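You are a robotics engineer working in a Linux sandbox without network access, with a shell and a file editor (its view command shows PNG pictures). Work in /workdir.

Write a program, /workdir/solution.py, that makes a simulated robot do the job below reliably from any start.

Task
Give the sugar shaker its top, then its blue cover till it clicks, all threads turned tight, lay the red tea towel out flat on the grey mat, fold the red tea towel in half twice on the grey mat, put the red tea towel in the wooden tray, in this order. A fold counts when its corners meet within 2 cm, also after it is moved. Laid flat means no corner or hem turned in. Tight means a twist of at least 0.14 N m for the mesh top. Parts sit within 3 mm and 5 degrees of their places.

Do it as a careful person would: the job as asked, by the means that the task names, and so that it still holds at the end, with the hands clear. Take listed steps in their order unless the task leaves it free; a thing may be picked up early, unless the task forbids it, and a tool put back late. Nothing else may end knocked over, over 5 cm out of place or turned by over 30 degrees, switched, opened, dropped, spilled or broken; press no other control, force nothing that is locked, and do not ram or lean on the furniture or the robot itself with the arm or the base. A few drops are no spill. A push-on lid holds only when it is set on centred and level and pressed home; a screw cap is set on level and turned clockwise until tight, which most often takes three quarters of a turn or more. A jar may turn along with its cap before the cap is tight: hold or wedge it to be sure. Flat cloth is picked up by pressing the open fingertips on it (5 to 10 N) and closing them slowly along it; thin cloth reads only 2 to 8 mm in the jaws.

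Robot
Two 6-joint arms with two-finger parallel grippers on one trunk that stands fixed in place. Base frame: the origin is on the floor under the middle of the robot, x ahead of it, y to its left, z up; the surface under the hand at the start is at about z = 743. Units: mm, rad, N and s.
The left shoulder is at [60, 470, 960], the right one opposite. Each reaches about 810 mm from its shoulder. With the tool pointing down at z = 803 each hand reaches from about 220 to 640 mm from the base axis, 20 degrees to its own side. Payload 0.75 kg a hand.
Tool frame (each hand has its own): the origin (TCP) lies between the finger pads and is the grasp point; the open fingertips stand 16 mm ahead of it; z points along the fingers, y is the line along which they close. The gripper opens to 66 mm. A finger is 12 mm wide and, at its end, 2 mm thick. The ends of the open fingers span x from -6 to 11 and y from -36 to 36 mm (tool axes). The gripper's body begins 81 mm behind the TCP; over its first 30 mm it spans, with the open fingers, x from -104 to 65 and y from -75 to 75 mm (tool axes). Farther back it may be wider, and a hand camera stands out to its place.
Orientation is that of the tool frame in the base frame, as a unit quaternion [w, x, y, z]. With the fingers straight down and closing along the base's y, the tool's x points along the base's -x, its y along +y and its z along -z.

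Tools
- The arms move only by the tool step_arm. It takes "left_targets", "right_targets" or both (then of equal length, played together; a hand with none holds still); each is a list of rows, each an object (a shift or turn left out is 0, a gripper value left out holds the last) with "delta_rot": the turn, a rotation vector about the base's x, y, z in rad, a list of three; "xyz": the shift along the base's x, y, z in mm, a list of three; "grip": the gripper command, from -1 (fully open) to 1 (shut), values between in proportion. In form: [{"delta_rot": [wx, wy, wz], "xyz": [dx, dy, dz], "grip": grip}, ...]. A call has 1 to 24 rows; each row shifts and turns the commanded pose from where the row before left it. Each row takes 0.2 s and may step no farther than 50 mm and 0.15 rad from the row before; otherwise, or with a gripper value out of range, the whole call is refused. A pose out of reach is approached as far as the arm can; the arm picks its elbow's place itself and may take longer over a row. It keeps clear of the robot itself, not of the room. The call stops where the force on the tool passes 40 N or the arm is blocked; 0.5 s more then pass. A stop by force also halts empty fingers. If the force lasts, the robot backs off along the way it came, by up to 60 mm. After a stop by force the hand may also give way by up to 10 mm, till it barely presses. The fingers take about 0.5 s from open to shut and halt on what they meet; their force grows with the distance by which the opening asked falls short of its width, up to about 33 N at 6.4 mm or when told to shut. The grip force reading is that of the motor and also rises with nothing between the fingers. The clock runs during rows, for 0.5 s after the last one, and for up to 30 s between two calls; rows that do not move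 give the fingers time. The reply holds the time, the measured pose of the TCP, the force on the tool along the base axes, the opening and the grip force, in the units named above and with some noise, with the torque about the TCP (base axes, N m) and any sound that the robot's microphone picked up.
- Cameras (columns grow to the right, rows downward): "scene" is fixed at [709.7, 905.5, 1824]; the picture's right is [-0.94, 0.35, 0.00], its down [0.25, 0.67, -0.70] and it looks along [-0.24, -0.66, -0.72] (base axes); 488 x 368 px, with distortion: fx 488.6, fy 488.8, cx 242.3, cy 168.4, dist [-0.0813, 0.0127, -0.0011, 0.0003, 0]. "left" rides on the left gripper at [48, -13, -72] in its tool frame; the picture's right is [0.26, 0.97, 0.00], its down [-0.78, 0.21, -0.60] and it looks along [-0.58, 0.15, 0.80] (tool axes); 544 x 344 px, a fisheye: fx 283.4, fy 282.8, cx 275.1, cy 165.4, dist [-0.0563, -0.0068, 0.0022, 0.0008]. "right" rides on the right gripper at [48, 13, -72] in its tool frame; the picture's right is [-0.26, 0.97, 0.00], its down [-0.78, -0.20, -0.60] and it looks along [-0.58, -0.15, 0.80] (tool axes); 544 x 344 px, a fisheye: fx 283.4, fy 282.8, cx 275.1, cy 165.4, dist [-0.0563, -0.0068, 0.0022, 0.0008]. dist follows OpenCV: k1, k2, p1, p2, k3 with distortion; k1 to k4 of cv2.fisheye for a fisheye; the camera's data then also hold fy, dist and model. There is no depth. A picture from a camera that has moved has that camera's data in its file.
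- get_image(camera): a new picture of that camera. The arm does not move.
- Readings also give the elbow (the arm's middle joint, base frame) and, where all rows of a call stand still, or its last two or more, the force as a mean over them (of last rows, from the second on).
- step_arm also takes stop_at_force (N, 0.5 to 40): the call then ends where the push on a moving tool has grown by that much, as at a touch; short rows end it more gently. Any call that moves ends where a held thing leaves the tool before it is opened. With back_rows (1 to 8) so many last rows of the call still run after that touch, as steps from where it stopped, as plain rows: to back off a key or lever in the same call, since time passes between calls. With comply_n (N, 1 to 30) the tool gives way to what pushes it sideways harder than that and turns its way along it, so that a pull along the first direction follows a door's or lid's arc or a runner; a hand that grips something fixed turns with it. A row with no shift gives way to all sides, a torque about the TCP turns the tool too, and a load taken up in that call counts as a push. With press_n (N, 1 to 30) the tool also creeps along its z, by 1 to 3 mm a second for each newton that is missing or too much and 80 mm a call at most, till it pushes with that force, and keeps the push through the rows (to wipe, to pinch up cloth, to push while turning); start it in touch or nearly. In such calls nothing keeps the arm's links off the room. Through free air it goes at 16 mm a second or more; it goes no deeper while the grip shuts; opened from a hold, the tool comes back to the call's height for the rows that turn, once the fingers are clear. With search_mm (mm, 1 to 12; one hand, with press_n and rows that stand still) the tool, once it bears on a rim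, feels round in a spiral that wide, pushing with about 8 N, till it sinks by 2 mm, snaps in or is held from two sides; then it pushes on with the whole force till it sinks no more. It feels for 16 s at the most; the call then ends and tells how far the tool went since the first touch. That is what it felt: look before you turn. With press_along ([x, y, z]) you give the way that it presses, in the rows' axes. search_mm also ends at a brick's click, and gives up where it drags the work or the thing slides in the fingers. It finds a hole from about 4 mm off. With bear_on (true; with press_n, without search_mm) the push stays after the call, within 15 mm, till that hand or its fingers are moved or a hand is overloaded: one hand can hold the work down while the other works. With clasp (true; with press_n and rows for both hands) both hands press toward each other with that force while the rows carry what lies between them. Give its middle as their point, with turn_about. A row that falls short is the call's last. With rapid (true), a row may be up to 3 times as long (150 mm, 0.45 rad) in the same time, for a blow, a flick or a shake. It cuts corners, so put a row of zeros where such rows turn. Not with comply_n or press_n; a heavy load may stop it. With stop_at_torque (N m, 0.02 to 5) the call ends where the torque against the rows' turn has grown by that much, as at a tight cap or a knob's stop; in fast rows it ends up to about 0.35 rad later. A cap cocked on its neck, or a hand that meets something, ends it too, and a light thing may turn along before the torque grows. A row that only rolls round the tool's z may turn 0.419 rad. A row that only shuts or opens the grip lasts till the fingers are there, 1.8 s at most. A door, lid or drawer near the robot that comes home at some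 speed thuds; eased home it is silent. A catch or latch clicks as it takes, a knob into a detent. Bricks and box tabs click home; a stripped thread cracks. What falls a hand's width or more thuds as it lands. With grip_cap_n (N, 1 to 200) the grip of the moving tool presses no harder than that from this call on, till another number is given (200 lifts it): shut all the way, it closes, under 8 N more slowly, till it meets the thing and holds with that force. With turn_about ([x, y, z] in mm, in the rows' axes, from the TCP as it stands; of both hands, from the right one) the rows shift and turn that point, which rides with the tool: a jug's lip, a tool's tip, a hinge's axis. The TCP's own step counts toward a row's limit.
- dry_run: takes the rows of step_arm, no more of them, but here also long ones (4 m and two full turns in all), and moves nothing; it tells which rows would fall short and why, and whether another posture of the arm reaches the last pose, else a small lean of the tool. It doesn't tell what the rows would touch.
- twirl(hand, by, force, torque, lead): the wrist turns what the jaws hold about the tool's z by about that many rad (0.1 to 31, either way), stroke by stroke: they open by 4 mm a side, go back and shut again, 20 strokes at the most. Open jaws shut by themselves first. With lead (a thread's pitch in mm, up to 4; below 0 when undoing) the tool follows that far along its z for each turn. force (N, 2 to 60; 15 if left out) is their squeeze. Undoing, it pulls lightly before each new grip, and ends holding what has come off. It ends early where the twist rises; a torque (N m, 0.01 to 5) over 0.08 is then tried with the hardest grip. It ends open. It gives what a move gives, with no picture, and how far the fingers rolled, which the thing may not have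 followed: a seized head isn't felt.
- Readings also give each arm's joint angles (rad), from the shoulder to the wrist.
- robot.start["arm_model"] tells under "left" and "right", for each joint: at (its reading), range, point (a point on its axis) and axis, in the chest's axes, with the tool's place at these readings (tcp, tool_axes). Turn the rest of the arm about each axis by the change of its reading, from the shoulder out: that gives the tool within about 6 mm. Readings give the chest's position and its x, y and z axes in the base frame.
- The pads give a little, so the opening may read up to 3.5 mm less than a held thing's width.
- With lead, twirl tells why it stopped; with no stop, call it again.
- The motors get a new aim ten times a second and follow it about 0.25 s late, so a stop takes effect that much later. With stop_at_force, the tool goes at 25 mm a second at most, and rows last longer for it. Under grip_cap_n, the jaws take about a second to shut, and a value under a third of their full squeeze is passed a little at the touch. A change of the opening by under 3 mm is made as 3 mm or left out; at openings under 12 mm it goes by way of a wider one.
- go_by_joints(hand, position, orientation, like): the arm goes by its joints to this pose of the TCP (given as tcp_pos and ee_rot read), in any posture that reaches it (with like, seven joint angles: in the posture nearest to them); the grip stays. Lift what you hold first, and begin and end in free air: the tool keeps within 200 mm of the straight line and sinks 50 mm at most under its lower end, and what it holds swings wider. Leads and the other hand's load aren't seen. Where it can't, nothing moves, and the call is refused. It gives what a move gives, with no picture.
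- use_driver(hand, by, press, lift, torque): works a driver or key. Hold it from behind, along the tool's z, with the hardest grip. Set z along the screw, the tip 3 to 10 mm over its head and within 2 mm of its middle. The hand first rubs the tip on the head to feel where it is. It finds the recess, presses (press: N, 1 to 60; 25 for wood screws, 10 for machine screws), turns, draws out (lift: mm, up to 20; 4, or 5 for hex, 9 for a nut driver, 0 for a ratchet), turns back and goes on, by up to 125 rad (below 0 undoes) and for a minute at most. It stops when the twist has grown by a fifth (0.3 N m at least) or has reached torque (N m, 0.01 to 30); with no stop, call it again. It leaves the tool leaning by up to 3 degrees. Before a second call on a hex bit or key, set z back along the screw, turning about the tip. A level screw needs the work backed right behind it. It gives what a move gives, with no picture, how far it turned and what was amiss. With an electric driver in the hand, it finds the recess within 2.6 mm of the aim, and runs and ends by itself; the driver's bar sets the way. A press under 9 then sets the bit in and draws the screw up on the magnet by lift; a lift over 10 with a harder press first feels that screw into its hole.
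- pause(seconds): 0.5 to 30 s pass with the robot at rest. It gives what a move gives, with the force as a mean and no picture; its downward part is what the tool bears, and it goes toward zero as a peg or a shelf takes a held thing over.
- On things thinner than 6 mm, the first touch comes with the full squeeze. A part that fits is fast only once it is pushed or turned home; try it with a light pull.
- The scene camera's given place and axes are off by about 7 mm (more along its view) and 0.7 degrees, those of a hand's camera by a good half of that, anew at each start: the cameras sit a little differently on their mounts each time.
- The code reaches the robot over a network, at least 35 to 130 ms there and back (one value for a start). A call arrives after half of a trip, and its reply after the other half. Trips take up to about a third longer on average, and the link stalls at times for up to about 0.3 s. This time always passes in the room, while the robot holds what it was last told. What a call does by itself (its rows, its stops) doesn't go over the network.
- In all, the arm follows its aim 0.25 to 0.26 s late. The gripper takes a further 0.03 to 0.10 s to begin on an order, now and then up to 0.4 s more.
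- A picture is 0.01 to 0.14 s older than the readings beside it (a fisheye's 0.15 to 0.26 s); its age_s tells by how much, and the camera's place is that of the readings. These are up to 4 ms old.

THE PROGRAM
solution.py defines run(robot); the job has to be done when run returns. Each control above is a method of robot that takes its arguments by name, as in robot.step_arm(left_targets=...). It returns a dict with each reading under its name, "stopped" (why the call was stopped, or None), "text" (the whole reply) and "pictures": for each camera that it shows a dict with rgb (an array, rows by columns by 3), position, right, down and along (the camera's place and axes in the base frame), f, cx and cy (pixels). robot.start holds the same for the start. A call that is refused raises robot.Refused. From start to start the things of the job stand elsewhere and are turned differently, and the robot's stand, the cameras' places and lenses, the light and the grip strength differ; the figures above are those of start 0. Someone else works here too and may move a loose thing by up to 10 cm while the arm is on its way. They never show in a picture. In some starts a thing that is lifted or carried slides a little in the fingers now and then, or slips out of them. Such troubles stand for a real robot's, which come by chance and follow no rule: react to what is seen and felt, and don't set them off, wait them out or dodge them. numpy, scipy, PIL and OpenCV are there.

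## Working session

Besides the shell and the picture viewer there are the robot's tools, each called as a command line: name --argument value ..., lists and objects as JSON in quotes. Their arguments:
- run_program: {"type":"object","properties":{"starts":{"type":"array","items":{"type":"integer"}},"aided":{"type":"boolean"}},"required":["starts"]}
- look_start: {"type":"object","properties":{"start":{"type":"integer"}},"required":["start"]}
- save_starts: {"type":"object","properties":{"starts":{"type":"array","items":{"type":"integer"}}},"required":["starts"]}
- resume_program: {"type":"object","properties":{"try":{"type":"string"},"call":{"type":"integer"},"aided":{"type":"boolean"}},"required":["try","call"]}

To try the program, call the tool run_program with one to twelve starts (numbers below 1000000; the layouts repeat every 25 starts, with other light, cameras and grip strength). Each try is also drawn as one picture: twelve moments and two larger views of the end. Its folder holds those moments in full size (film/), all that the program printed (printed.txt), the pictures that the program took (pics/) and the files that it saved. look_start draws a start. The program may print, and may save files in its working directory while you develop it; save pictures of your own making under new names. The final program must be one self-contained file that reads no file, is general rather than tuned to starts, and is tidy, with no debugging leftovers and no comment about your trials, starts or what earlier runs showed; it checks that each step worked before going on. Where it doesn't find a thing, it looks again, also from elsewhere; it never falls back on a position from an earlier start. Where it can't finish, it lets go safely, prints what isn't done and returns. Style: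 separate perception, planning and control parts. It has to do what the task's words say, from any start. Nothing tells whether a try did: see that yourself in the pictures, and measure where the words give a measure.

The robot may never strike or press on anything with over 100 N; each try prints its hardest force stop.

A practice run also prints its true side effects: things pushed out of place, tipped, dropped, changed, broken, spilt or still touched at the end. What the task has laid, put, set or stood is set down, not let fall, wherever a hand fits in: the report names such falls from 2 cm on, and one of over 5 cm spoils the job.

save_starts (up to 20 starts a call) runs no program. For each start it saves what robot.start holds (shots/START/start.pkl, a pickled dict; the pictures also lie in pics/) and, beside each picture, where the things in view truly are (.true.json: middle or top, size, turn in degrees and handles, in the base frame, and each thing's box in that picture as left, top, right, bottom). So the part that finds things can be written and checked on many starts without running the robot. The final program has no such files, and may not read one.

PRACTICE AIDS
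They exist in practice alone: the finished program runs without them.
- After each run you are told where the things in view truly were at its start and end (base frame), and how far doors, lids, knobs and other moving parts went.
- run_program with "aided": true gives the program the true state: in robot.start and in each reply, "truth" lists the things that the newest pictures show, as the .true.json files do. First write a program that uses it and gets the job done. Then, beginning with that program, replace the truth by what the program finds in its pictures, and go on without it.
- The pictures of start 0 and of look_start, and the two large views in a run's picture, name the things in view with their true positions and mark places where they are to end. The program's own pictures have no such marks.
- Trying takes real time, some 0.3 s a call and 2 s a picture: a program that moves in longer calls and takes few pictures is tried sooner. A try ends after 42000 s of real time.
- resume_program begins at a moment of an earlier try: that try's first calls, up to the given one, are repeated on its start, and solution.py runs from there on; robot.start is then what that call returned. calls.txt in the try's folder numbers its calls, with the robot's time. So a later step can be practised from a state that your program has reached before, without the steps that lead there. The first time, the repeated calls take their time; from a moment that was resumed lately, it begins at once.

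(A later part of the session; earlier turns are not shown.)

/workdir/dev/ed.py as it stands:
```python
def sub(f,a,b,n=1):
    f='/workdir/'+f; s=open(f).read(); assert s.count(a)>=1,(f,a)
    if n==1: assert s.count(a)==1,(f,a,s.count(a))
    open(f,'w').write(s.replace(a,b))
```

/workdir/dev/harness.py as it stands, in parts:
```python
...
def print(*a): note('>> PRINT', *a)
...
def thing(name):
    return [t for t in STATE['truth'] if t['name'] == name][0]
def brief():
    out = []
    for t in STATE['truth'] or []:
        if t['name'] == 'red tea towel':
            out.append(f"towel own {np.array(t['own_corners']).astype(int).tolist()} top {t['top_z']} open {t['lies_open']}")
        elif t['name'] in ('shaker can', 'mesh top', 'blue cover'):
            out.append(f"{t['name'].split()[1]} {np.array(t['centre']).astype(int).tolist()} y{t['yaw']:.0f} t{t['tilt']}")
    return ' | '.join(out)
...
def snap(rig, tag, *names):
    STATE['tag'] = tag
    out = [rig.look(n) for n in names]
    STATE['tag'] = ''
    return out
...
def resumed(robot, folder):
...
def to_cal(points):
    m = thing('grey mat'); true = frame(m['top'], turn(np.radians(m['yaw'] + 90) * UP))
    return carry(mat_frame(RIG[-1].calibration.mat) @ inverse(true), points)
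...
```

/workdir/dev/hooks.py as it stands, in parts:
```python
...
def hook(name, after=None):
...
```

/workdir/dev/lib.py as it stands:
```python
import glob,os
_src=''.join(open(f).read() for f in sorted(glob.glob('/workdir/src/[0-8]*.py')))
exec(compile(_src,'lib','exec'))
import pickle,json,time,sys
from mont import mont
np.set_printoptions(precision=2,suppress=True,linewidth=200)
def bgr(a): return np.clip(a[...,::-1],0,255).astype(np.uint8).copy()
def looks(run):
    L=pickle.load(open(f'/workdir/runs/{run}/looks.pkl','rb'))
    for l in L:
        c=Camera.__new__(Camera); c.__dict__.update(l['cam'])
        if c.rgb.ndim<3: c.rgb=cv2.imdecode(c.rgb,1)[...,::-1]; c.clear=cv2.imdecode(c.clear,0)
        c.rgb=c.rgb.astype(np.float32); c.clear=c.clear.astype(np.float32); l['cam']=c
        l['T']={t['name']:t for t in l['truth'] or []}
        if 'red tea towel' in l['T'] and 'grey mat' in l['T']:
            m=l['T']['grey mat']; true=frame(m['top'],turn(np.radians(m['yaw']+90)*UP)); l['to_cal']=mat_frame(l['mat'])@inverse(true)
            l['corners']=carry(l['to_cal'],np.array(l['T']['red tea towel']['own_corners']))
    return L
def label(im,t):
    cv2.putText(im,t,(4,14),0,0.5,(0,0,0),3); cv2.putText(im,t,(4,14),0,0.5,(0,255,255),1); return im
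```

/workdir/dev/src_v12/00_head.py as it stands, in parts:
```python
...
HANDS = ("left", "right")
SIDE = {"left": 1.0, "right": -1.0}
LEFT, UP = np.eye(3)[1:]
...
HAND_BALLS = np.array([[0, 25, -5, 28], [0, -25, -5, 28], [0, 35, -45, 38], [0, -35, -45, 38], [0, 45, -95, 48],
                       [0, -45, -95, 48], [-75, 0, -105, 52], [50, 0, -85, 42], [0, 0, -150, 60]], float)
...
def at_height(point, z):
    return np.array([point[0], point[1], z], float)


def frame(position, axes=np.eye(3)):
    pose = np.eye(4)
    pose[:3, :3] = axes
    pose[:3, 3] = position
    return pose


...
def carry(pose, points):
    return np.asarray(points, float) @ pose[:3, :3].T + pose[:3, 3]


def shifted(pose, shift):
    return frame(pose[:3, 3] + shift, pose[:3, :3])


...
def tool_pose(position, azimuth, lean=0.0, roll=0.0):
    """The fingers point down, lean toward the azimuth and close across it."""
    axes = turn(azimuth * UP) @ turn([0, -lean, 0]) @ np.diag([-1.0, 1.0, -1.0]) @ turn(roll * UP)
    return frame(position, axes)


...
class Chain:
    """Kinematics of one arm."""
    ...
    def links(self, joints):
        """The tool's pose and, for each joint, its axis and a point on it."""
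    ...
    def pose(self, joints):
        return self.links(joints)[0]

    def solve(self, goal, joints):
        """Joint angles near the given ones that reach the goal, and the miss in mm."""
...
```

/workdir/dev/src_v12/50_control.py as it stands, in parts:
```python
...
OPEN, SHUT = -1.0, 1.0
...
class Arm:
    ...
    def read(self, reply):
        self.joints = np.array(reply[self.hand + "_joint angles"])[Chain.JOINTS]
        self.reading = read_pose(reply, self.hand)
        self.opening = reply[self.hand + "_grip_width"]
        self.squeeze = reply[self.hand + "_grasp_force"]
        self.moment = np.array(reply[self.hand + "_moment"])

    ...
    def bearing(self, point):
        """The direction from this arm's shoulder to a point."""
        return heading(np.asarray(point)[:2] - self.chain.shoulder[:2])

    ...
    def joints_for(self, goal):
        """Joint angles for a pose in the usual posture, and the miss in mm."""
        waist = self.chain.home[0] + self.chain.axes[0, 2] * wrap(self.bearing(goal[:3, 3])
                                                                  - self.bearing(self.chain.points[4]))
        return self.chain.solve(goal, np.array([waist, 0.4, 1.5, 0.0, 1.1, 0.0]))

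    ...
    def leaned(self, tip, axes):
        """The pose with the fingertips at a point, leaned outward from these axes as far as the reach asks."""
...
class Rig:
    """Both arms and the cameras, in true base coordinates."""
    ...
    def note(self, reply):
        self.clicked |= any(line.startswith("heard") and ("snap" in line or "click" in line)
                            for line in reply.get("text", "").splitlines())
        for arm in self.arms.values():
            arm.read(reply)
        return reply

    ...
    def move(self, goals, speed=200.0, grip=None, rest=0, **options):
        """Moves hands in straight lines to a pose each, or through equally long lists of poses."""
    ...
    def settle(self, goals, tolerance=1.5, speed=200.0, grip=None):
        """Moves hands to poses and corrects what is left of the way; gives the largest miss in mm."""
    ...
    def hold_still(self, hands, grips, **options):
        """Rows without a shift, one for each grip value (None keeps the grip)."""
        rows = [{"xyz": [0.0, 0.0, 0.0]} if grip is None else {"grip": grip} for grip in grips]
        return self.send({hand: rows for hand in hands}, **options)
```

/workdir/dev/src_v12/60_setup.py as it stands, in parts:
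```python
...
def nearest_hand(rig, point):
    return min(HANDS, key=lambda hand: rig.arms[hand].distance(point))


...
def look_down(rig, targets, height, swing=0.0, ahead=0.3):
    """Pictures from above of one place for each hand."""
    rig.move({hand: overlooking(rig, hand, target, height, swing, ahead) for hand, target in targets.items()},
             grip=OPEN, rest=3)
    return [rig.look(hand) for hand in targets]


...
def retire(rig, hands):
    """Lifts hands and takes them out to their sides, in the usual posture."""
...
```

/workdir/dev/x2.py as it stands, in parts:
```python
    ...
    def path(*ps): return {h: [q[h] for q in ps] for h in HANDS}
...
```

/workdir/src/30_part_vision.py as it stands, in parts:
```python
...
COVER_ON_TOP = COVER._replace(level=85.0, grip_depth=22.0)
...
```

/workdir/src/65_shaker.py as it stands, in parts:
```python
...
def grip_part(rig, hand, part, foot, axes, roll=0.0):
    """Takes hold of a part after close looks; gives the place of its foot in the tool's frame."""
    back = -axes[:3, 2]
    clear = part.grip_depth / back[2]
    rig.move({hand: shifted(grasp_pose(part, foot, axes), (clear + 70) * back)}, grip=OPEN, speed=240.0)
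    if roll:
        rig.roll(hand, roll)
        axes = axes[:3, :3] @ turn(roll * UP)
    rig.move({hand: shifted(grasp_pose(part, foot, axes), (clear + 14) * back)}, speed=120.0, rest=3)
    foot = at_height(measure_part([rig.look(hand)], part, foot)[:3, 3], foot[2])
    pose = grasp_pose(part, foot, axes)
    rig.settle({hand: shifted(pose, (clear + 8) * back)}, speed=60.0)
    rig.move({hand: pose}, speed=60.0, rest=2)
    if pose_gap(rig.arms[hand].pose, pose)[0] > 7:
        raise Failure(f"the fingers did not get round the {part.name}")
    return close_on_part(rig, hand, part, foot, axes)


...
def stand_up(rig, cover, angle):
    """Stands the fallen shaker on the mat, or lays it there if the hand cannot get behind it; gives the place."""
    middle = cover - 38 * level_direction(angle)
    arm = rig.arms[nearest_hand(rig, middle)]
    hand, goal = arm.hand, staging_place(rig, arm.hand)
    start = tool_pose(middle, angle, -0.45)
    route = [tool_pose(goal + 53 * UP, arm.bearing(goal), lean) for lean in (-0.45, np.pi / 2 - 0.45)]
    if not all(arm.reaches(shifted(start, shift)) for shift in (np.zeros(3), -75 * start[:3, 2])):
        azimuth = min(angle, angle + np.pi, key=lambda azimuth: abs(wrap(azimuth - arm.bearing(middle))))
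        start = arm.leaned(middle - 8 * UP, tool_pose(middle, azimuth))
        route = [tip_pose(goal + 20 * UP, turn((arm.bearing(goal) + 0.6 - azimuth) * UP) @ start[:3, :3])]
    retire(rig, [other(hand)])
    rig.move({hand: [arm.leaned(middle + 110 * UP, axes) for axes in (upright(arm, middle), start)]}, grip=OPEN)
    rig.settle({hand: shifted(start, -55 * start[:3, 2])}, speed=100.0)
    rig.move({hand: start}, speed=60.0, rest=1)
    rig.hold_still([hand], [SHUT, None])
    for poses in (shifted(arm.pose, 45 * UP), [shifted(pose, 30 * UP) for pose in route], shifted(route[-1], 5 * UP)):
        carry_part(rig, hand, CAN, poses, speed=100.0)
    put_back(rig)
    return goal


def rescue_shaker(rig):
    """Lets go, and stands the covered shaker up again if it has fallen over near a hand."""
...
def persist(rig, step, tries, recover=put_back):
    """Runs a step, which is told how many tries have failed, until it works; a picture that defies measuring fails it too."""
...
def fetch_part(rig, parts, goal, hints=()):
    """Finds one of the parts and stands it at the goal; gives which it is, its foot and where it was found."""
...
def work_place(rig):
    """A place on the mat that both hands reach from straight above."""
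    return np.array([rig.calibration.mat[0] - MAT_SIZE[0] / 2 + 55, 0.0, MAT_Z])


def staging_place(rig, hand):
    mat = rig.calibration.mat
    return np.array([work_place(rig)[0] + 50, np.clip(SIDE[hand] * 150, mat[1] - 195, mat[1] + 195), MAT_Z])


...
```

```bash
cd /workdir && sed -n 41,110p runs/074_start1002/log.txt | cut -c1-330; cat dev/v53.py | head -40; ls dev
```

```text
[36 332s]    . step_arm  [10] 1.5s r p[340.2, -193.1, 941.5] F[-4.8, -5.0, -0.7] M[0.11, -0.04, -0.03] w65.9 g0.2 
[37 332s] look 9 right find_part can [356, -167, 784] y60 t0 | top [356, -167, 825] y-116 t0 | cover [356, -167, 835] y7 t0 | towel own [[390, 316, 742], [424, 228, 741], [496, 242, 770], [512, 443, 741]] top 804.0 open 0.26
[38 334s]    . step_arm  [8] 1.2s r p[351.1, -206.3, 936.7] F[5.8, 5.9, 0.2] M[-0.08, 0.12, -0.02] w65.9 g0.0 
[39 334s] look 10 right find_part can [356, -167, 784] y60 t0 | top [356, -167, 825] y-116 t0 | cover [356, -167, 835] y7 t0 | towel own [[390, 316, 742], [424, 228, 741], [496, 242, 770], [512, 443, 741]] top 804.0 open 0.26
[40 335s]    . step_arm  [1] 0.6s r p[358.6, -183.0, 928.6] F[-3.6, -5.1, 0.1] M[-0.15, 0.07, 0.01] w65.9 g0.1 
[41 337s]    . step_arm  [6] 1.0s r p[357.8, -181.3, 871.4] F[0.6, 0.9, 1.3] M[-0.06, 0.09, 0.0] w65.9 g0.2 
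[42 337s] look 11 right grip_part can [356, -167, 784] y60 t0 | top [356, -167, 825] y-116 t0 | cover [356, -167, 835] y7 t0 | towel own [[390, 316, 742], [424, 228, 741], [496, 242, 770], [512, 443, 741]] top 804.0 open 0.26
[43 338s]    . step_arm  [4] 0.8s r p[357.9, -181.1, 864.2] F[1.0, 1.2, 2.5] M[-0.1, 0.15, 0.0] w65.9 g0.1 
[44 340s]    . step_arm  [4] 0.7s r p[357.5, -181.7, 865.5] F[-4.6, -5.2, 0.6] M[0.1, -0.1, 0.0] w65.9 g0.1 
[45 341s]    . step_arm  [4] 0.7s r p[358.7, -180.1, 865.2] F[3.8, 4.6, -0.3] M[-0.12, 0.05, -0.02] w65.9 g0.1 
[46 342s]    . step_arm  [4] 0.8s r p[357.8, -180.8, 864.8] F[5.1, 4.4, -1.4] M[0.08, -0.1, 0.01] w65.9 g0.0 
[47 344s]    . step_arm  [5] 1.2s r p[359.0, -174.9, 860.3] F[-0.1, 0.6, 1.9] M[0.18, -0.03, 0.03] w65.9 g0.1 stops so far: 1, the hardest at 47 N stopped in row 5 (right hand): the force on the tool passed its limit at 47 N (the readings are from after the stop); the commanded pose is now the measured one STOP:stopped in row 5 
[47 344s] >> FAIL the fingers did not get round the blue cover
[48 345s]    . step_arm  [3] 0.8s r p[358.8, -175.2, 921.3] F[0.0, -0.3, -3.4] M[0.07, -0.09, 0.02] w65.9 g0.1 stops so far: 1, the hardest at 47 N 
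[49 347s]    . step_arm  [6] 1.0s r p[326.3, -218.6, 937.6] F[4.4, 5.9, -1.5] M[0.16, -0.09, 0.01] w65.9 g0.1 stops so far: 1, the hardest at 47 N 
[50 347s] look 12 right rescue_shaker can [357, -166, 784] y62 t0 | top [357, -166, 825] y-115 t0 | cover [357, -166, 835] y7 t0 | towel own [[390, 316, 742], [424, 228, 741], [496, 242, 770], [512, 443, 741]] top 804.0 open 0.26
[51 349s]    . step_arm  [9] 1.4s r p[353.2, -229.8, 941.0] F[5.4, 6.2, -0.3] M[-0.08, 0.11, 0.02] w65.9 g0.1 stops so far: 1, the hardest at 47 N 
[52 349s] look 13 right rescue_shaker can [357, -166, 784] y62 t0 | top [357, -166, 825] y-115 t0 | cover [357, -166, 835] y7 t0 | towel own [[390, 316, 742], [424, 228, 741], [496, 242, 770], [512, 443, 741]] top 804.0 open 0.26
[53 349s] look 14 scene rescued can [357, -166, 784] y62 t0 | top [357, -166, 825] y-115 t0 | cover [357, -166, 835] y7 t0 | towel own [[390, 316, 742], [424, 228, 741], [496, 242, 770], [512, 443, 741]] top 804.0 open 0.26
[53 349s] >> rescued can [357, -166, 784] y62 t0 | top [357, -166, 825] y-115 t0 | cover [357, -166, 835] y7 t0 | towel own [[390, 316, 742], [424, 228, 741], [496, 242, 770], [512, 443, 741]] top 804.0 open 0.26
[54 351s]    . step_arm  [5] 0.9s r p[339.0, -191.9, 938.7] F[-3.4, -4.2, -1.2] M[-0.04, -0.03, 0.03] w65.9 g0.1 stops so far: 1, the hardest at 47 N 
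[55 351s] look 15 right find_part can [357, -166, 784] y62 t0 | top [357, -166, 825] y-115 t0 | cover [357, -166, 835] y7 t0 | towel own [[390, 316, 742], [424, 228, 741], [496, 242, 770], [512, 443, 741]] top 804.0 open 0.26
[56 353s]    . step_arm  [8] 1.2s r p[350.1, -206.8, 938.9] F[5.3, 5.7, -0.4] M[-0.03, 0.1, -0.01] w65.9 g0.1 stops so far: 1, the hardest at 47 N 
[57 353s] look 16 right find_part can [357, -166, 784] y62 t0 | top [357, -166, 825] y-115 t0 | cover [357, -166, 835] y7 t0 | towel own [[390, 316, 742], [424, 228, 741], [496, 242, 770], [512, 443, 741]] top 804.0 open 0.26
[58 354s]    . step_arm  [1] 0.6s r p[360.2, -182.7, 927.7] F[-3.1, -5.0, -0.7] M[-0.14, 0.09, 0.01] w65.9 g0.0 stops so far: 1, the hardest at 47 N 
[59 356s]    . step_arm  [6] 1.0s r p[358.2, -180.1, 871.7] F[0.9, 0.1, 3.4] M[-0.07, 0.15, -0.01] w65.9 g0.3 stops so far: 1, the hardest at 47 N 
[60 356s] look 17 right grip_part can [357, -166, 784] y62 t0 | top [357, -166, 825] y-115 t0 | cover [357, -166, 835] y7 t0 | towel own [[390, 316, 742], [424, 228, 741], [496, 242, 770], [512, 443, 741]] top 804.0 open 0.26
[61 357s]    . step_arm  [4] 0.8s r p[358.6, -180.1, 864.1] F[-0.9, 1.6, 3.0] M[-0.06, 0.13, -0.06] w65.9 g0.1 stops so far: 1, the hardest at 47 N 
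[62 359s]    . step_arm  [4] 0.8s r p[359.1, -181.6, 863.7] F[5.8, 5.8, -1.9] M[-0.1, 0.17, -0.02] w65.9 g0.0 stops so far: 1, the hardest at 47 N 
[63 360s]    . step_arm  [4] 0.8s r p[358.3, -181.7, 866.0] F[0.0, 0.8, -4.2] M[0.07, -0.1, 0.02] w65.9 g0.1 stops so far: 1, the hardest at 47 N 
[64 362s]    . step_arm  [4] 0.8s r p[358.6, -181.0, 865.1] F[-4.1, -5.3, 0.7] M[0.03, -0.03, 0.02] w65.9 g0.1 stops so far: 1, the hardest at 47 N 
[65 363s]    . step_arm  [5] 1.2s r p[360.3, -173.7, 860.2] F[-0.9, -2.3, 1.5] M[0.15, 0.06, 0.02] w65.9 g0.0 stops so far: 2, the hardest at 47 N stopped in row 5 (right hand): the force on the tool passed its limit at 42 N (the readings are from after the stop); the commanded pose is now the measured one STOP:stopped in row 5 
[65 363s] >> FAIL the fingers did not get round the blue cover
[66 364s]    . step_arm  [3] 0.9s r p[360.4, -173.0, 923.5] F[0.5, -0.5, -4.7] M[0.09, -0.11, 0.01] w65.9 g0.0 stops so far: 2, the hardest at 47 N 
[67 366s]    . step_arm  [6] 1.0s r p[327.1, -218.2, 935.6] F[4.1, 4.5, -0.4] M[0.18, -0.09, 0.03] w65.9 g0.1 stops so far: 2, the hardest at 47 N 
[68 366s] look 18 right rescue_shaker can [357, -165, 784] y62 t0 | top [357, -165, 825] y-114 t0 | cover [357, -165, 835] y8 t0 | towel own [[390, 316, 742], [424, 228, 741], [496, 242, 770], [512, 443, 741]] top 804.0 open 0.26
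[69 368s]    . step_arm  [9] 1.5s r p[355.3, -225.6, 940.0] F[5.4, 5.9, 0.4] M[-0.11, 0.14, 0.0] w65.9 g0.1 stops so far: 2, the hardest at 47 N 
[70 368s] look 19 right rescue_shaker can [357, -165, 784] y62 t0 | top [357, -165, 825] y-114 t0 | cover [357, -165, 835] y8 t0 | towel own [[390, 316, 742], [424, 228, 741], [496, 242, 770], [512, 443, 741]] top 804.0 open 0.26
[71 368s] look 20 scene rescued can [357, -165, 784] y62 t0 | top [357, -165, 825] y-114 t0 | cover [357, -165, 835] y8 t0 | towel own [[390, 316, 742], [424, 228, 741], [496, 242, 770], [512, 443, 741]] top 804.0 open 0.26
[71 368s] >> rescued can [357, -165, 784] y62 t0 | top [357, -165, 825] y-114 t0 | cover [357, -165, 835] y8 t0 | towel own [[390, 316, 742], [424, 228, 741], [496, 242, 770], [512, 443, 741]] top 804.0 open 0.26
[72 370s]    . step_arm  [5] 0.9s r p[339.3, -191.8, 940.9] F[-3.8, -5.0, -1.5] M[0.07, -0.11, 0.04] w65.9 g0.1 stops so far: 2, the hardest at 47 N 
[73 370s] look 21 right find_part can [357, -165, 784] y62 t0 | top [357, -165, 825] y-114 t0 | cover [357, -165, 835] y8 t0 | towel own [[390, 316, 742], [424, 228, 741], [496, 242, 770], [512, 443, 741]] top 804.0 open 0.26
[74 372s]    . step_arm  [8] 1.3s r p[348.7, -206.0, 937.5] F[5.3, 6.4, -0.3] M[-0.07, 0.1, 0.0] w65.9 g0.1 stops so far: 2, the hardest at 47 N 
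[75 372s] look 22 right find_part can [357, -165, 784] y62 t0 | top [357, -165, 825] y-114 t0 | cover [357, -165, 835] y8 t0 | towel own [[390, 316, 742], [424, 228, 741], [496, 242, 770], [512, 443, 741]] top 804.0 open 0.26
[76 374s]    . step_arm  [2] 0.7s r p[349.2, -190.5, 927.7] F[5.7, 5.3, -0.1] M[-0.09, 0.08, -0.03] w65.9 g0.1 stops so far: 2, the hardest at 47 N 
[77 375s]    . step_arm  [6] 1.0s r p[353.3, -183.4, 870.9] F[0.4, 0.0, 3.6] M[-0.12, 0.12, 0.01] w65.9 g0.1 stops so far: 2, the hardest at 47 N 
[78 375s] look 23 right grip_part can [357, -165, 784] y62 t0 | top [357, -165, 825] y-114 t0 | cover [357, -165, 835] y8 t0 | towel own [[390, 316, 742], [424, 228, 741], [496, 242, 770], [512, 443, 741]] top 804.0 open 0.26
[79 377s]    . step_arm  [4] 0.9s r p[355.2, -181.3, 864.5] F[-4.3, -4.7, 1.4] M[-0.14, 0.1, 0.02] w65.9 g0.1 stops so far: 2, the hardest at 47 N 
[80 378s]    . step_arm  [4] 0.9s r p[356.1, -180.4, 866.5] F[-3.6, -3.9, -0.3] M[0.09, -0.1, 0.05] w65.9 g0.1 stops so far: 2, the hardest at 47 N 
[81 380s]    . step_arm  [4] 0.8s r p[354.6, -181.1, 863.7] F[3.8, 4.5, -1.0] M[-0.12, 0.04, 0.01] w65.9 g0.0 stops so far: 2, the hardest at 47 N 
[82 381s]    . step_arm  [4] 0.8s r p[355.4, -180.4, 865.3] F[0.5, -0.4, -4.0] M[0.15, -0.03, 0.01] w65.9 g0.1 stops so far: 2, the hardest at 47 N 
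[83 382s]    . step_arm  [5] 1.3s r p[360.3, -168.6, 859.7] F[-8.6, -2.9, 29.4] M[0.36, 0.86, 0.1] w65.9 g0.1 stops so far: 2, the hardest at 47 N 
[83 382s] >> FAIL the fingers did not get round the blue cover
[84 384s]    . step_arm  [3] 1.0s r p[349.9, -186.7, 890.4] F[0.5, 0.8, -2.7] M[0.05, -0.05, 0.02] w65.9 g0.0 stops so far: 2, the hardest at 47 N 
[85 384s]    . step_arm  [1, 1] 0.5s l p[340.8, 599.9, 1021.2] F[1.9, 0.9, 1.7] M[-0.07, 0.12, 0.01] w65.9 g0.0 r p[349.4, -187.7, 898.6] F[1.1, -0.4, -4.8] M[0.12, -0.07, -0.01] w65.9 g0.1 stops so far: 2, the hardest at 47 N 
[86 386s]    . step_arm  [7] 1.2s r p[317.2, -231.2, 938.2] F[0.2, 0.3, -2.4] M[0.14, 0.0, 0.0] w65.9 g0.1 stops so far: 2, the hardest at 47 N 
[87 386s] look 24 right rescue_shaker can [358, -166, 784] y64 t0 | top [358, -166, 825] y-114 t0 | cover [358, -166, 835] y7 t0 | towel own [[390, 316, 742], [424, 228, 741], [496, 242, 770], [512, 443, 741]] top 804.0 open 0.26
[88 389s]    . step_arm  [9] 1.4s r p[343.8, -242.2, 936.3] F[6.1, 5.0, -0.6] M[-0.07, 0.09, 0.02] w65.9 g0.0 stops so far: 2, the hardest at 47 N 
[89 389s] look 25 right rescue_shaker can [358, -166, 784] y64 t0 | top [358, -166, 825] y-114 t0 | cover [358, -166, 835] y7 t0 | towel own [[390, 316, 742], [424, 228, 741], [496, 242, 770], [512, 443, 741]] top 804.0 open 0.26
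[90 389s] look 26 scene rescued can [358, -166, 784] y64 t0 | top [358, -166, 825] y-114 t0 | cover [358, -166, 835] y7 t0 | towel own [[390, 316, 742], [424, 228, 741], [496, 242, 770], [512, 443, 741]] top 804.0 open 0.26
[90 389s] >> rescued can [358, -166, 784] y64 t0 | top [358, -166, 825] y-114 t0 | cover [358, -166, 835] y7 t0 | towel own [[390, 316, 742], [424, 228, 741], [496, 242, 770], [512, 443, 741]] top 804.0 open 0.26
[91 391s]    . step_arm  [5] 0.9s r p[337.9, -193.8, 938.7] F[-4.6, -5.6, -1.0] M[0.1, -0.1, 0.0] w65.9 g0.0 stops so far: 2, the hardest at 47 N 
[92 391s] look 27 right find_part can [358, -166, 784] y64 t0 | top [358, -166, 825] y-114 t0 | cover [358, -166, 835] y7 t0 | towel own [[390, 316, 742], [424, 228, 741], [496, 242, 770], [512, 443, 741]] top 804.0 open 0.26
[93 393s]    . step_arm  [8] 1.3s r p[349.9, -204.9, 936.9] F[4.8, 5.1, -0.4] M[-0.09, 0.16, 0.02] w65.9 g0.1 stops so far: 2, the hardest at 47 N 
[94 393s] look 28 right find_part can [358, -166, 784] y64 t0 | top [358, -166, 825] y-114 t0 | cover [358, -166, 835] y7 t0 | towel own [[390, 316, 742], [424, 228, 741], [496, 242, 770], [512, 443, 741]] top 804.0 open 0.26
[95 395s]    . step_arm  [4] 1.0s r p[328.6, -208.1, 921.3] F[3.8, 5.0, -0.6] M[-0.09, 0.03, -0.06] w65.9 g0.1 stops so far: 2, the hardest at 47 N 
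[96 396s]    . step_arm  [6] 1.0s r p[343.1, -187.8, 869.1] F[-4.9, -4.3, 1.2] M[-0.11, 0.14, -0.09] w65.9 g0.1 stops so far: 2, the hardest at 47 N 
[97 396s] look 29 right grip_part can [358, -166, 784] y64 t0 | top [358, -166, 825] y-114 t0 | cover [358, -166, 835] y7 t0 | towel own [[390, 316, 742], [424, 228, 741], [496, 242, 770], [512, 443, 741]] top 804.0 open 0.26
[98 398s]    . step_arm  [3] 0.7s r p[345.8, -183.9, 864.1] F[-4.2, -3.5, 1.4] M[-0.05, 0.12, -0.12] w65.9 g0.1 stops so far: 2, the hardest at 47 N 
[99 399s]    . step_arm  [3] 0.6s r p[345.9, -184.0, 863.1] F[-3.0, -2.2, 0.8] M[-0.02, 0.08, -0.12] w65.9 g0.1 stops so far: 2, the hardest at 47 N 
from lib import *
import lib
src=open('/workdir/src/30_part_vision.py').read(); exec(re.sub(r'return best\[1:\].*','return sorted(fits,key=lambda f:-f[0])',src[src.index('def spot_fallen'):]),lib.__dict__)
L=looks(sys.argv[1]); k=0
for i in range(len(L)-1):
    l=L[i]
    if l['call']>int(sys.argv[2]) and l['name']==L[i+1]['name']!='scene' and L[i+1]['call']-l['call']<=3 and k<int(sys.argv[3]):
        t0=time.time(); f=lib.spot_fallen_shaker([l['cam'],L[i+1]['cam']]); tr=''
        if l['T']:
            c=carry(l['to_cal'],np.array(l['T']['blue cover']['centre'],float)); b=carry(l['to_cal'],np.array(l['T']['shaker can']['centre'],float)); tr=f"{c.round()} {np.degrees(heading(c-b)):.0f}"
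        if f: k+=1; print(l['call'],tr,'d',length(f[0][1]-l['cam'].position).round(),'|',f[0][1].round(),[(round(float(x[0]),2),round(np.degrees(wrap(x[2])))) for x in f[:5]],f'{time.time()-t0:.1f}s')
a1.py
a2.py
a2.txt
a3.py
a4.py
a5.py
a6.py
a7.py
a8.py
b.sh
base.py
build.sh
c1.py
c2.py
calib.pkl
cam.py
clean_070.py
clothx.py
cz.py
e1.py
e2.py
ears.py
ears2.py
ears3.py
ed.py
f1.py
f2.py
f3.py
f4.py
f5.py
facestat.py
fm.py
foldstat.py
full.py
fviews.pkl
g.sh
g1.py
g2.py
g3.py
g4.py
g5.py
g6.py
harness.py
hooks.py
hooks2.py
k1.py
k10.py
k11.py
k12.py
k13.py
k14.py
k15.py
k16.py
k17.py
k2.py
k3.py
k4.py
k5.py
k6.py
k7.py
k8.py
k9.py
kin.py
last.sh
layouts.py
laystat.py
lib.py
m1.py
m2.py
mkpk.py
mont.py
names.py
offstat.py
ov.py
p1.py
p2.py
p3.py
p4.py
p5.py
p6.py
p7.py
packets.pkl
pinchstat.py
pk.py
pv.py
pv2.py
q1.py
q2.py
r1.py
r2.py
r3.py
replay.py
rp.py
s1.py
s2.py
s3.py
s4.py
s5.py
sg.sh
sh.py
sh2.py
show.py
src_v1
src_v10
src_v11
src_v12
src_v2
src_v3
src_v4
src_v5
src_v6
src_v7
src_v8
src_v9
stripstat.py
t1.py
t2.py
t3.py
t4.py
tops.py
traystat.py
trx.py
v40.py
v41.py
v42.py
v43.py
v44.py
v45.py
v46.py
v47.py
v48.py
v49.py
v50.py
v51.py
v52.py
v53.py
variant
w.py
x1.py
x10.py
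x2.py
x3.py
x4.py
x5.py
x6.py
x7.py
x8.py
x9.py
y.py
y1.py
z.py
z1.py
z2.py
z3.py
z4.py
```

```bash
cd /workdir && cat > dev/t1.py <<'E'
import sys,glob,pickle
exec(''.join(open(f).read() for f in sorted(glob.glob('src/[0-8]*.py'))))
np.set_printoptions(precision=2,suppress=True,linewidth=200)
d=pickle.load(open('runs/074_start1002/cal.pkl','rb'))
s=d['start']
print(s['arm_model']['right'])
ch=Chain(s['arm_model']['right'],np.array(s['chest position']))
print(ch.limits)
L=pickle.load(open('runs/074_start1002/looks.pkl','rb'))
j=ch.home.copy()
for l in L[:16]:
    p=l['poses']['right']
    for _ in range(3): j,m=ch.solve(p,j)
    print(l['call'],l['tag'],p[:3,3],p[:3,2],j,round(m,2))
E
python3 dev/t1.py; grep -n "joint" runs/074_start1002/calls.txt | head -3; head -5 runs/074_start1002/calls.txt; sed -n 225,245p runs/074_start1002/calls.txt | cut -c1-250
```

```text
{'at': [-0.81437, 0.04328, 0.0, 1.60151, 0.00017, 1.53414, -0.8142], 'range': [[-3.05433, 3.05433], [-1.81514, 1.22173], [0.0, 0.0], [0.03491, 3.10669], [-3.05433, 3.05433], [-1.8326, 2.19911], [-3.05433, 3.05433]], 'point': [[60.0, -470.0, -48.0], [60.0, -470.0, 0.0], [60.0, -470.0, 0.0], [109.7, -522.7, 297.1], [246.6, -667.8, 282.3], [315.1, -740.3, 275.0], [312.4, -737.4, 170.3]], 'axis': [[0.0, 0.0, 1.0], [0.7273, 0.6863, 0.0], [0.0, 0.0, 0.0], [0.7273, 0.6863, 0.0], [0.6844, -0.7253, -0.074], [0.7273, 0.6863, 0.0001], [-0.0256, 0.0273, -0.9993]], 'slides': [False, False, False, False, False, False, False], 'tcp': [310.0, -734.9, 75.3], 'tool_axes': [[-0.9997, 0.0007, 0.0248], [0.0013, 0.9996, 0.0273], [-0.0248, 0.0273, -0.9993]]}
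[[-3.05 -1.82  0.45 -3.05 -1.83 -3.05]
 [ 3.05  1.22  3.11  3.05  2.2   3.05]]
2 start [ 432.1  -137.67  933.78] [ 0.29  0.35 -0.89] [ 0.7   0.27  1.72  0.13  0.7  -0.26] 0.0
4 rescue_shaker [ 375.06 -159.24  931.11] [-0.2  -0.08 -0.98] [0.74 0.48 1.33 0.08 1.53 0.15] 0.0
6 rescue_shaker [ 412.69 -178.76  938.14] [-0.01  0.01 -1.  ] [ 0.69  0.39  1.45  0.01  1.31 -0.71] 0.0
14 carry [ 390.54 -119.61  767.19] [-0.07  0.43 -0.9 ] [0.65 0.65 1.73 0.68 0.66 1.52] 0.03
17 carry [ 390.06 -119.91  807.25] [-0.09  0.42 -0.9 ] [0.65 0.56 1.72 0.6  0.75 1.63] 0.02
21 carry [ 366.15 -149.98  824.83] [ 0.36  0.42 -0.83] [ 0.79  0.31  2.17  0.41  0.09 -0.42] 0.02
31 rescue_shaker [ 350.89 -169.38  852.97] [ 0.43  0.47 -0.77] [ 0.79  0.17  2.32 -0.48 -0.05  0.47] 0.04
33 rescue_shaker [ 350.99 -169.14  854.05] [ 0.43  0.47 -0.77] [ 0.79  0.17  2.32 -0.5  -0.05  0.49] 0.04
34 rescued [ 350.99 -169.14  854.05] [ 0.43  0.47 -0.77] [ 0.79  0.17  2.32 -0.5  -0.05  0.49] 0.04
37 find_part [ 344.98 -188.86  941.79] [ 0.02 -0.1  -1.  ] [ 0.82  0.23  1.67 -0.09  1.29  0.08] 0.02
39 find_part [ 356.06 -202.23  937.06] [ 0.03 -0.09 -1.  ] [ 0.78  0.23  1.7  -0.09  1.26  0.09] 0.0
42 grip_part [ 362.55 -176.87  871.94] [ 0.06 -0.05 -1.  ] [ 0.81  0.35  1.74 -0.09  1.04  0.09] 0.05
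50 rescue_shaker [ 331.18 -214.59  937.07] [-0.07 -0.2  -0.98] [ 0.8   0.24  1.68 -0.09  1.41  0.13] 0.0
52 rescue_shaker [ 358.32 -225.87  941.83] [ 0.08 -0.04 -1.  ] [ 0.73  0.13  1.81 -0.09  1.16  0.08] 0.04
53 rescued [ 358.32 -225.87  941.83] [ 0.08 -0.04 -1.  ] [ 0.73  0.13  1.81 -0.09  1.16  0.08] 0.04
55 find_part [ 343.76 -187.63  939.  ] [ 0.03 -0.1  -1.  ] [ 0.83  0.23  1.68 -0.09  1.28  0.09] 0.02
344:344 444.7 s go_by_joints
1 1.4 s step_arm
2 2.4 s pause
3 2.5 s get_image
4 7.2 s step_arm
5 7.2 s get_image
225 303.4 s step_arm
226 304.4 s pause
227 304.4 s get_image
228 309.9 s step_arm
229 310.9 s step_arm
230 311.9 s pause
231 312.0 s get_image
232 312.9 s step_arm
233 315.9 s step_arm
234 318.9 s step_arm
235 321.8 s step_arm
236 322.6 s step_arm
237 323.5 s step_arm
238 324.9 s step_arm
239 325.7 s step_arm
240 326.5 s step_arm
241 326.5 s get_image
242 327.4 s step_arm
243 327.4 s get_image
244 327.8 s get_image
245 329.0 s step_arm
```

```bash
cd /workdir && cat > dev/t1.py <<'E'
import sys,glob,pickle
exec(''.join(open(f).read() for f in sorted(glob.glob('src/[0-8]*.py'))))
np.set_printoptions(precision=2,suppress=True,linewidth=200)
d=pickle.load(open('runs/074_start1002/cal.pkl','rb'))
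class R: pass
r=R(); r.start=d['start']; rig=Rig(r); rig.calibration.mat=d['mat']
for hand in HANDS:
  arm=rig.arms[hand]; ch=arm.chain
  for mat in ([443,-60,0],[443,40,0],[493,-110,0]):
    rig.calibration.mat=np.array(mat,float); goal=staging_place(rig,hand)
    for off in (-1.2,-0.8,0.8,1.2):
        az=arm.bearing(goal)+SIDE[hand]*off
        poses=[tool_pose(goal+83*UP,az,l) for l in np.linspace(-0.45,np.pi/2-0.45,14)]
        poses+=[shifted(poses[-1],-30*UP)]; poses+=[shifted(poses[-1],-60*poses[-1][:3,2])]; poses+=[frame(at_height(poses[-1][:3,3],900),poses[-1][:3,:3])]
        j=arm.joints_for(poses[0])[0]; J=[]; M=0
        for p in poses:
            j,m=ch.solve(p,j); J.append(j); M=max(M,m)
        J=np.array(J)
        low=(carry(poses[14],HAND_BALLS[:,:3])[:,2]-HAND_BALLS[:,3])[2:].min()
        print(hand,mat,off,'az',round(az,2),'first',J[0],'down',J[14],'last',J[-1],'min j4',np.abs(J[:,4]).min().round(2),'miss',round(M,1),'low',low.round(), 'wrist',ch.links(J[14])[2][4])
E
python3 dev/t1.py; cat src/68_cloth.py | head -100
```

```text
left [443, -60, 0] -1.2 az -2.02 first [ 0.98  0.69  1.4  -0.4   1.31 -0.88] down [ 0.42  0.79  1.74  1.28  1.22 -2.49] last [ 0.29  0.55  1.74  1.13  1.39 -2.29] min j4 0.9 miss 0.0 low 746.0 wrist [451.   297.04 882.89]
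left [443, -60, 0] -0.8 az -1.62 first [ 0.94  0.77  1.24 -0.28  1.49 -0.61] down [ 0.45  0.68  2.04  1.74  1.   -2.68] last [ 0.3   0.34  2.14  1.47  1.07 -2.4 ] min j4 0.64 miss 0.0 low 746.0 wrist [381.73 314.62 882.88]
left [443, -60, 0] 0.8 az -0.02 first [0.7  0.77 1.24 0.28 1.49 0.61] down [ 1.19  0.68  2.04 -1.74  1.    2.68] last [ 1.34  0.34  2.14 -1.47  1.07  2.39] min j4 0.64 miss 0.0 low 746.0 wrist [193.19 138.45 882.86]
left [443, -60, 0] 1.2 az 0.38 first [0.66 0.69 1.4  0.4  1.31 0.88] down [ 1.22  0.79  1.74 -1.28  1.22  2.48] last [ 1.35  0.55  1.74 -1.13  1.39  2.29] min j4 0.9 miss 0.0 low 746.0 wrist [206.04  68.15 882.86]
left [443, 40, 0] -1.2 az -2.0 first [ 0.96  0.65  1.46 -0.4   1.29 -0.87] down [ 0.38  0.77  1.78  1.28  1.22 -2.52] last [ 0.26  0.53  1.79  1.12  1.39 -2.31] min j4 0.88 miss 0.0 low 746.0 wrist [447.27 313.78 882.88]
left [443, 40, 0] -0.8 az -1.6 first [ 0.92  0.73  1.31 -0.28  1.46 -0.6 ] down [ 0.42  0.66  2.08  1.75  1.01 -2.71] last [ 0.26  0.32  2.18  1.47  1.08 -2.42] min j4 0.63 miss 0.0 low 746.0 wrist [377.62 329.78 882.88]
left [443, 40, 0] 0.8 az 0.0 first [0.67 0.73 1.31 0.28 1.46 0.6 ] down [ 1.18  0.66  2.08 -1.75  1.01  2.71] last [ 1.33  0.32  2.18 -1.47  1.07  2.42] min j4 0.63 miss 0.0 low 746.0 wrist [193.16 149.34 882.86]
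left [443, 40, 0] 1.2 az 0.4 first [0.63 0.65 1.46 0.4  1.29 0.87] down [ 1.21  0.77  1.78 -1.28  1.22  2.51] last [ 1.34  0.53  1.79 -1.12  1.39  2.31] min j4 0.88 miss 0.0 low 746.0 wrist [207.61  79.35 882.86]
left [493, -110, 0] -1.2 az -2.01 first [ 0.96  0.94  0.9  -0.39  1.53 -0.99] down [ 0.47  0.94  1.4   1.25  1.25 -2.28] last [ 0.36  0.72  1.42  1.14  1.4  -2.12] min j4 1.04 miss 0.0 low 746.0 wrist [500.26 247.38 882.89]
left [493, -110, 0] -0.8 az -1.61 first [ 0.92  1.11  0.58 -0.29  1.8  -0.71] down [ 0.51  0.79  1.75  1.67  0.94 -2.47] last [ 0.38  0.48  1.88  1.46  1.02 -2.25] min j4 0.71 miss 0.0 low 746.0 wrist [430.93 264.66 882.89]
left [493, -110, 0] 0.8 az -0.01 first [0.71 1.11 0.58 0.29 1.8  0.71] down [ 1.12  0.79  1.75 -1.67  0.94  2.47] last [ 1.24  0.48  1.88 -1.46  1.02  2.25] min j4 0.71 miss 0.0 low 746.0 wrist [243.17  87.63 882.86]
left [493, -110, 0] 1.2 az 0.39 first [0.67 0.94 0.9  0.39 1.53 0.99] down [ 1.16  0.94  1.4  -1.25  1.25  2.28] last [ 1.27  0.72  1.42 -1.14  1.4   2.12] min j4 1.04 miss 0.0 low 746.0 wrist [256.35  17.39 882.86]
right [443, -60, 0] -1.2 az 2.0 first [ 0.96  0.65  1.46 -0.4   1.29 -0.87] down [ 0.38  0.77  1.78  1.28  1.22 -2.52] last [ 0.26  0.53  1.79  1.12  1.39 -2.31] min j4 0.88 miss 0.0 low 746.0 wrist [ 447.21 -313.89  883.  ]
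right [443, -60, 0] -0.8 az 1.6 first [ 0.92  0.73  1.31 -0.28  1.46 -0.6 ] down [ 0.42  0.66  2.08  1.75  1.01 -2.71] last [ 0.26  0.32  2.18  1.47  1.07 -2.42] min j4 0.63 miss 0.0 low 746.0 wrist [ 377.52 -329.85  883.  ]
right [443, -60, 0] 0.8 az -0.0 first [0.67 0.73 1.31 0.28 1.46 0.6 ] down [ 1.18  0.66  2.08 -1.75  1.01  2.71] last [ 1.33  0.32  2.18 -1.47  1.07  2.41] min j4 0.63 miss 0.0 low 746.0 wrist [ 193.1  -149.24  883.01]
right [443, -60, 0] 1.2 az -0.4 first [0.63 0.65 1.46 0.4  1.29 0.87] down [ 1.21  0.77  1.78 -1.28  1.22  2.51] last [ 1.34  0.53  1.79 -1.12  1.39  2.31] min j4 0.88 miss 0.0 low 746.0 wrist [207.6  -79.24 883.02]
right [443, 40, 0] -1.2 az 2.0 first [ 0.96  0.65  1.46 -0.4   1.29 -0.87] down [ 0.38  0.77  1.78  1.28  1.22 -2.52] last [ 0.26  0.53  1.79  1.12  1.39 -2.31] min j4 0.88 miss 0.0 low 746.0 wrist [ 447.21 -313.89  883.  ]
right [443, 40, 0] -0.8 az 1.6 first [ 0.92  0.73  1.31 -0.28  1.46 -0.6 ] down [ 0.42  0.66  2.08  1.75  1.01 -2.71] last [ 0.26  0.32  2.18  1.47  1.07 -2.42] min j4 0.63 miss 0.0 low 746.0 wrist [ 377.52 -329.85  883.  ]
right [443, 40, 0] 0.8 az -0.0 first [0.67 0.73 1.31 0.28 1.46 0.6 ] down [ 1.18  0.66  2.08 -1.75  1.01  2.71] last [ 1.33  0.32  2.18 -1.47  1.07  2.41] min j4 0.63 miss 0.0 low 746.0 wrist [ 193.1  -149.24  883.01]
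right [443, 40, 0] 1.2 az -0.4 first [0.63 0.65 1.46 0.4  1.29 0.87] down [ 1.21  0.77  1.78 -1.28  1.22  2.51] last [ 1.34  0.53  1.79 -1.12  1.39  2.31] min j4 0.88 miss 0.0 low 746.0 wrist [207.6  -79.24 883.02]
right [493, -110, 0] -1.2 az 1.92 first [ 0.88  0.77  1.25 -0.39  1.38 -0.92] down [ 0.34  0.84  1.63  1.27  1.23 -2.41] last [ 0.22  0.6   1.64  1.14  1.39 -2.23] min j4 0.94 miss 0.0 low 746.0 wrist [ 484.9  -318.92  883.  ]
right [493, -110, 0] -0.8 az 1.52 first [ 0.84  0.86  1.06 -0.28  1.57 -0.64] down [ 0.38  0.71  1.94  1.72  0.98 -2.6 ] last [ 0.24  0.39  2.05  1.47  1.05 -2.35] min j4 0.66 miss 0.0 low 746.0 wrist [ 414.23 -329.69  883.  ]
right [493, -110, 0] 0.8 az -0.08 first [0.61 0.86 1.06 0.28 1.57 0.64] down [ 1.07  0.71  1.94 -1.72  0.98  2.6 ] last [ 1.2   0.39  2.05 -1.47  1.05  2.34] min j4 0.66 miss 0.0 low 746.0 wrist [ 243.65 -135.95  883.01]
right [493, -110, 0] 1.2 az -0.48 first [0.57 0.77 1.25 0.39 1.38 0.92] down [ 1.1   0.84  1.62 -1.27  1.23  2.41] last [ 1.22  0.61  1.63 -1.14  1.39  2.23] min j4 0.94 miss 0.0 low 746.0 wrist [263.28 -67.21 883.02]

# ======================================================================================
# Planning: handling cloth
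# ======================================================================================

PINCH_FORCE = 7.0
FIRM_GRIP = 14.0
THINNEST_GRIP, THICKEST_GRIP = 0.05, 25.0
DOWN = [0.0, 0.0, -1.0]


def holds_cloth(arm):
    return THINNEST_GRIP < arm.opening < THICKEST_GRIP


def through(*stations):
    return {hand: [station[hand] for station in stations] for hand in stations[0]}


def pinch_pose(arm, point, closing):
    """Both fingertips on the table round a point, closing along a heading; None if out of reach."""
    azimuth = min(closing + np.pi / 2, closing - np.pi / 2, key=lambda angle: abs(wrap(angle - arm.bearing(point))))
    for lean in np.arange(0.0, 0.85, 0.05):
        pose = tip_pose(at_height(point, MAT_Z + 2), tool_pose(np.zeros(3), azimuth, lean))
        if arm.reaches(pose) and arm.reaches(shifted(pose, 50 * UP)):
            return pose
    return None


def pinch_inside(cloth, arm, opening):
    """The pinch nearest to the middle of the towel that has both fingertips well on the cloth."""
    closing = arm.bearing(cloth.centre) + np.pi / 2
    offsets = np.mgrid[-90:91:3.0, -90:91:3.0].reshape(2, -1).T
    pads = np.array(list(itertools.product((-opening / 2, 0, opening / 2), (-4, 4))))
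    depth = cloth.depth(cloth.centre + offsets[:, None] + pads @ turn(closing * UP)[:2, :2].T).min(1)
    return pinch_pose(arm, cloth.centre + offsets[np.argmin(length(offsets) + 5 * np.clip(12 - depth, 0, None))], closing)


def press_through(rig, rows, force):
    """Plays rows while pressing down, and goes on where cloth that shifts between the closing fingers ends a call."""
    while all(rows.values()):
        stop = re.search(r"row (\d+).*left the tool", rig.send(rows, press_n=force, press_along=DOWN)["stopped"] or "")
        if stop is None:
            break
        rows = {hand: part[max(int(stop[1]), 1):] for hand, part in rows.items()}


def slide_fingers(rig, shifts, start, end, force, count=10):
    """Changes the opening slowly while the fingertips press down and each hand makes its shift."""
    openings = np.linspace(start, end, count + 1)[1:]
    press_through(rig, {hand: [{"xyz": (shift / count + 0.001 * UP).tolist(), "grip": grip_for(opening)} for opening in openings]
                        + [{"xyz": [0.0, 0.0, 0.0]}] * 2 for hand, shift in shifts.items()}, force)


def touch_down(rig, poses, opening, force):
    """Sets the fingertips on the cloth and presses."""
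    rig.move({hand: shifted(pose, 50 * UP) for hand, pose in poses.items()}, grip=grip_for(opening))
    rig.settle({hand: shifted(pose, 15 * UP) for hand, pose in poses.items()}, tolerance=2.5, speed=120.0)
    rig.move(poses, speed=60.0)
    rig.hold_still(list(poses), [None] * 3, press_n=force, press_along=DOWN)


def pinch(rig, poses, opening, force=PINCH_FORCE, shifts=None):
    """Presses the open fingertips on the cloth and closes them slowly along it; lets go again unless all hands hold it."""
    hands = list(poses)
    if any(pose is None for pose in poses.values()):
        return False
    touch_down(rig, poses, opening, force)
    slide_fingers(rig, shifts or dict.fromkeys(hands, np.zeros(3)), opening, 0.0, force)
    for arm in [rig.arms[hand] for hand in hands] * 2:
        if arm.squeeze < FIRM_GRIP:
            rig.hold_still([arm.hand], [grip_for(arm.opening + 4), SHUT, None])
    held = all(holds_cloth(rig.arms[hand]) for hand in hands)
    if not held:
        let_go(rig, hands, opening)
    return held


def carry_cloth(rig, goals, holding, speed=170.0, **options):
    """A move that fails if one of the holding hands loses the towel."""
    stopped = rig.move(goals, speed=speed, **options)["stopped"]
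    if not all(holds_cloth(rig.arms[hand]) for hand in holding):
        raise Failure("the towel slipped out of the fingers")
    if stopped:
        rig.move({hand: goal[-1] if isinstance(goal, list) else goal for hand, goal in goals.items()}, speed=speed)


def lifted(rig, hands, height):
    return {hand: rig.arms[hand].leaned(rig.arms[hand].tip + height * UP, rig.arms[hand].pose) for hand in hands}


def let_go(rig, hands, opening):
    rig.hold_still(hands, [grip_for(opening)])
    rig.move(lifted(rig, hands, 80.0), speed=120.0)
```

```bash
cd /workdir && python3 - <<'E'
import sys; sys.path.insert(0,'dev')
from ed import sub
sub('src/65_shaker.py',"route = [tool_pose(goal + 53 * UP, arm.bearing(goal), lean) for lean in (-0.45, np.pi / 2 - 0.45)]",
 "route = [tool_pose(goal + 53 * UP, -SIDE[hand] * 1.75, lean) for lean in (0.0, np.pi / 2 - 0.45)]")
sub('src/65_shaker.py',"""    rig.settle({hand: shifted(pose, (clear + 8) * back)}, speed=60.0)
    rig.move({hand: pose}, speed=60.0, rest=2)
""","""    if rig.settle({hand: shifted(pose, (clear + 8) * back)}, speed=60.0) < 7:
        rig.move({hand: pose}, speed=60.0, rest=2)
""")
sub('src/60_setup.py','''    """Pictures from above of one place for each hand."""
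''','''    """Pictures from above of one place for each hand; an arm whose wrist has flipped over is put right first."""
    retire(rig, [hand for hand in targets if abs(rig.arms[hand].joints[3]) > 2.3])
''')
E
grep -n "\.rays\b\|def rays" src/*.py
cat > dev/r3.py <<'E'
LIMIT = 5000
def state(rig, tag):
    snap(rig, tag, 'scene'); note('>>', tag, brief())
def lay_down(rig, place, azimuth):
    hand = nearest_hand(rig, place); arm = rig.arms[hand]
    part, foot, _ = fetch_part(rig, [COVER_ON_TOP], work_place(rig), [to_cal(np.array(thing('blue cover')['centre'], float))])
    retire(rig, HANDS)
    g = tool_pose(at_height(foot, 743 + 60), -SIDE[hand] * 1.75, 1.15)
    rig.move({hand: [shifted(g, -90 * g[:3, 2] + 80 * UP), shifted(g, -70 * g[:3, 2])]}, grip=OPEN)
    rig.settle({hand: shifted(g, -55 * g[:3, 2])}); rig.move({hand: g}, speed=60); rig.hold_still([hand], [SHUT, None])
    s = staging_place(rig, hand)
    end = arm.leaned(at_height(place, 743 + 24), tool_pose(np.zeros(3), azimuth, -0.3))
    rig.move({hand: [shifted(g, 40 * UP), tool_pose(s + 90 * UP, -SIDE[hand] * 1.75, 0), tool_pose(s + 90 * UP, arm.bearing(s), 0), shifted(end, 40 * UP), end]}, speed=120)
    rig.hold_still([hand], [OPEN, None, None]); rig.move({hand: shifted(arm.pose, -70 * arm.pose[:3, 2])}, rest=8)
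_cp = carry_part
def carry_part(rig, hand, *a, **k):
    snap(rig, 'carry', hand); note('>> joints', rig.arms[hand].joints.round(2).tolist()); return _cp(rig, hand, *a, **k)
hook('stand_up'); hook('spot_fallen_shaker', lambda r, *a: f"{r} {brief()}")
def experiment(robot):
    rig = resumed(robot, '070_start1002')
    state(rig, 'start')
    for case in [None, ([440, -200], 2.4), ([430, -200], -2.0), ([640, -300], 1.7), ([420, 100], 0.7), ([400, -150], 0.7), ([600, -330], -2.4)]:
        try:
            if case: persist(rig, lambda c: lay_down(rig, np.array(case[0], float), *case[1:]), 2, rescue_shaker); state(rig, 'laid')
            rescue_shaker(rig)
        except Failure as e:
            note('>> FAIL', e)
            persist(rig, lambda c: rescue_shaker(rig), 3)
        state(rig, 'rescued')
E
dev/build.sh hooks hooks2 r3
```

```text
src/10_camera.py:52:    def rays(self, pixels):
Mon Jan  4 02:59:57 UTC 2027
```

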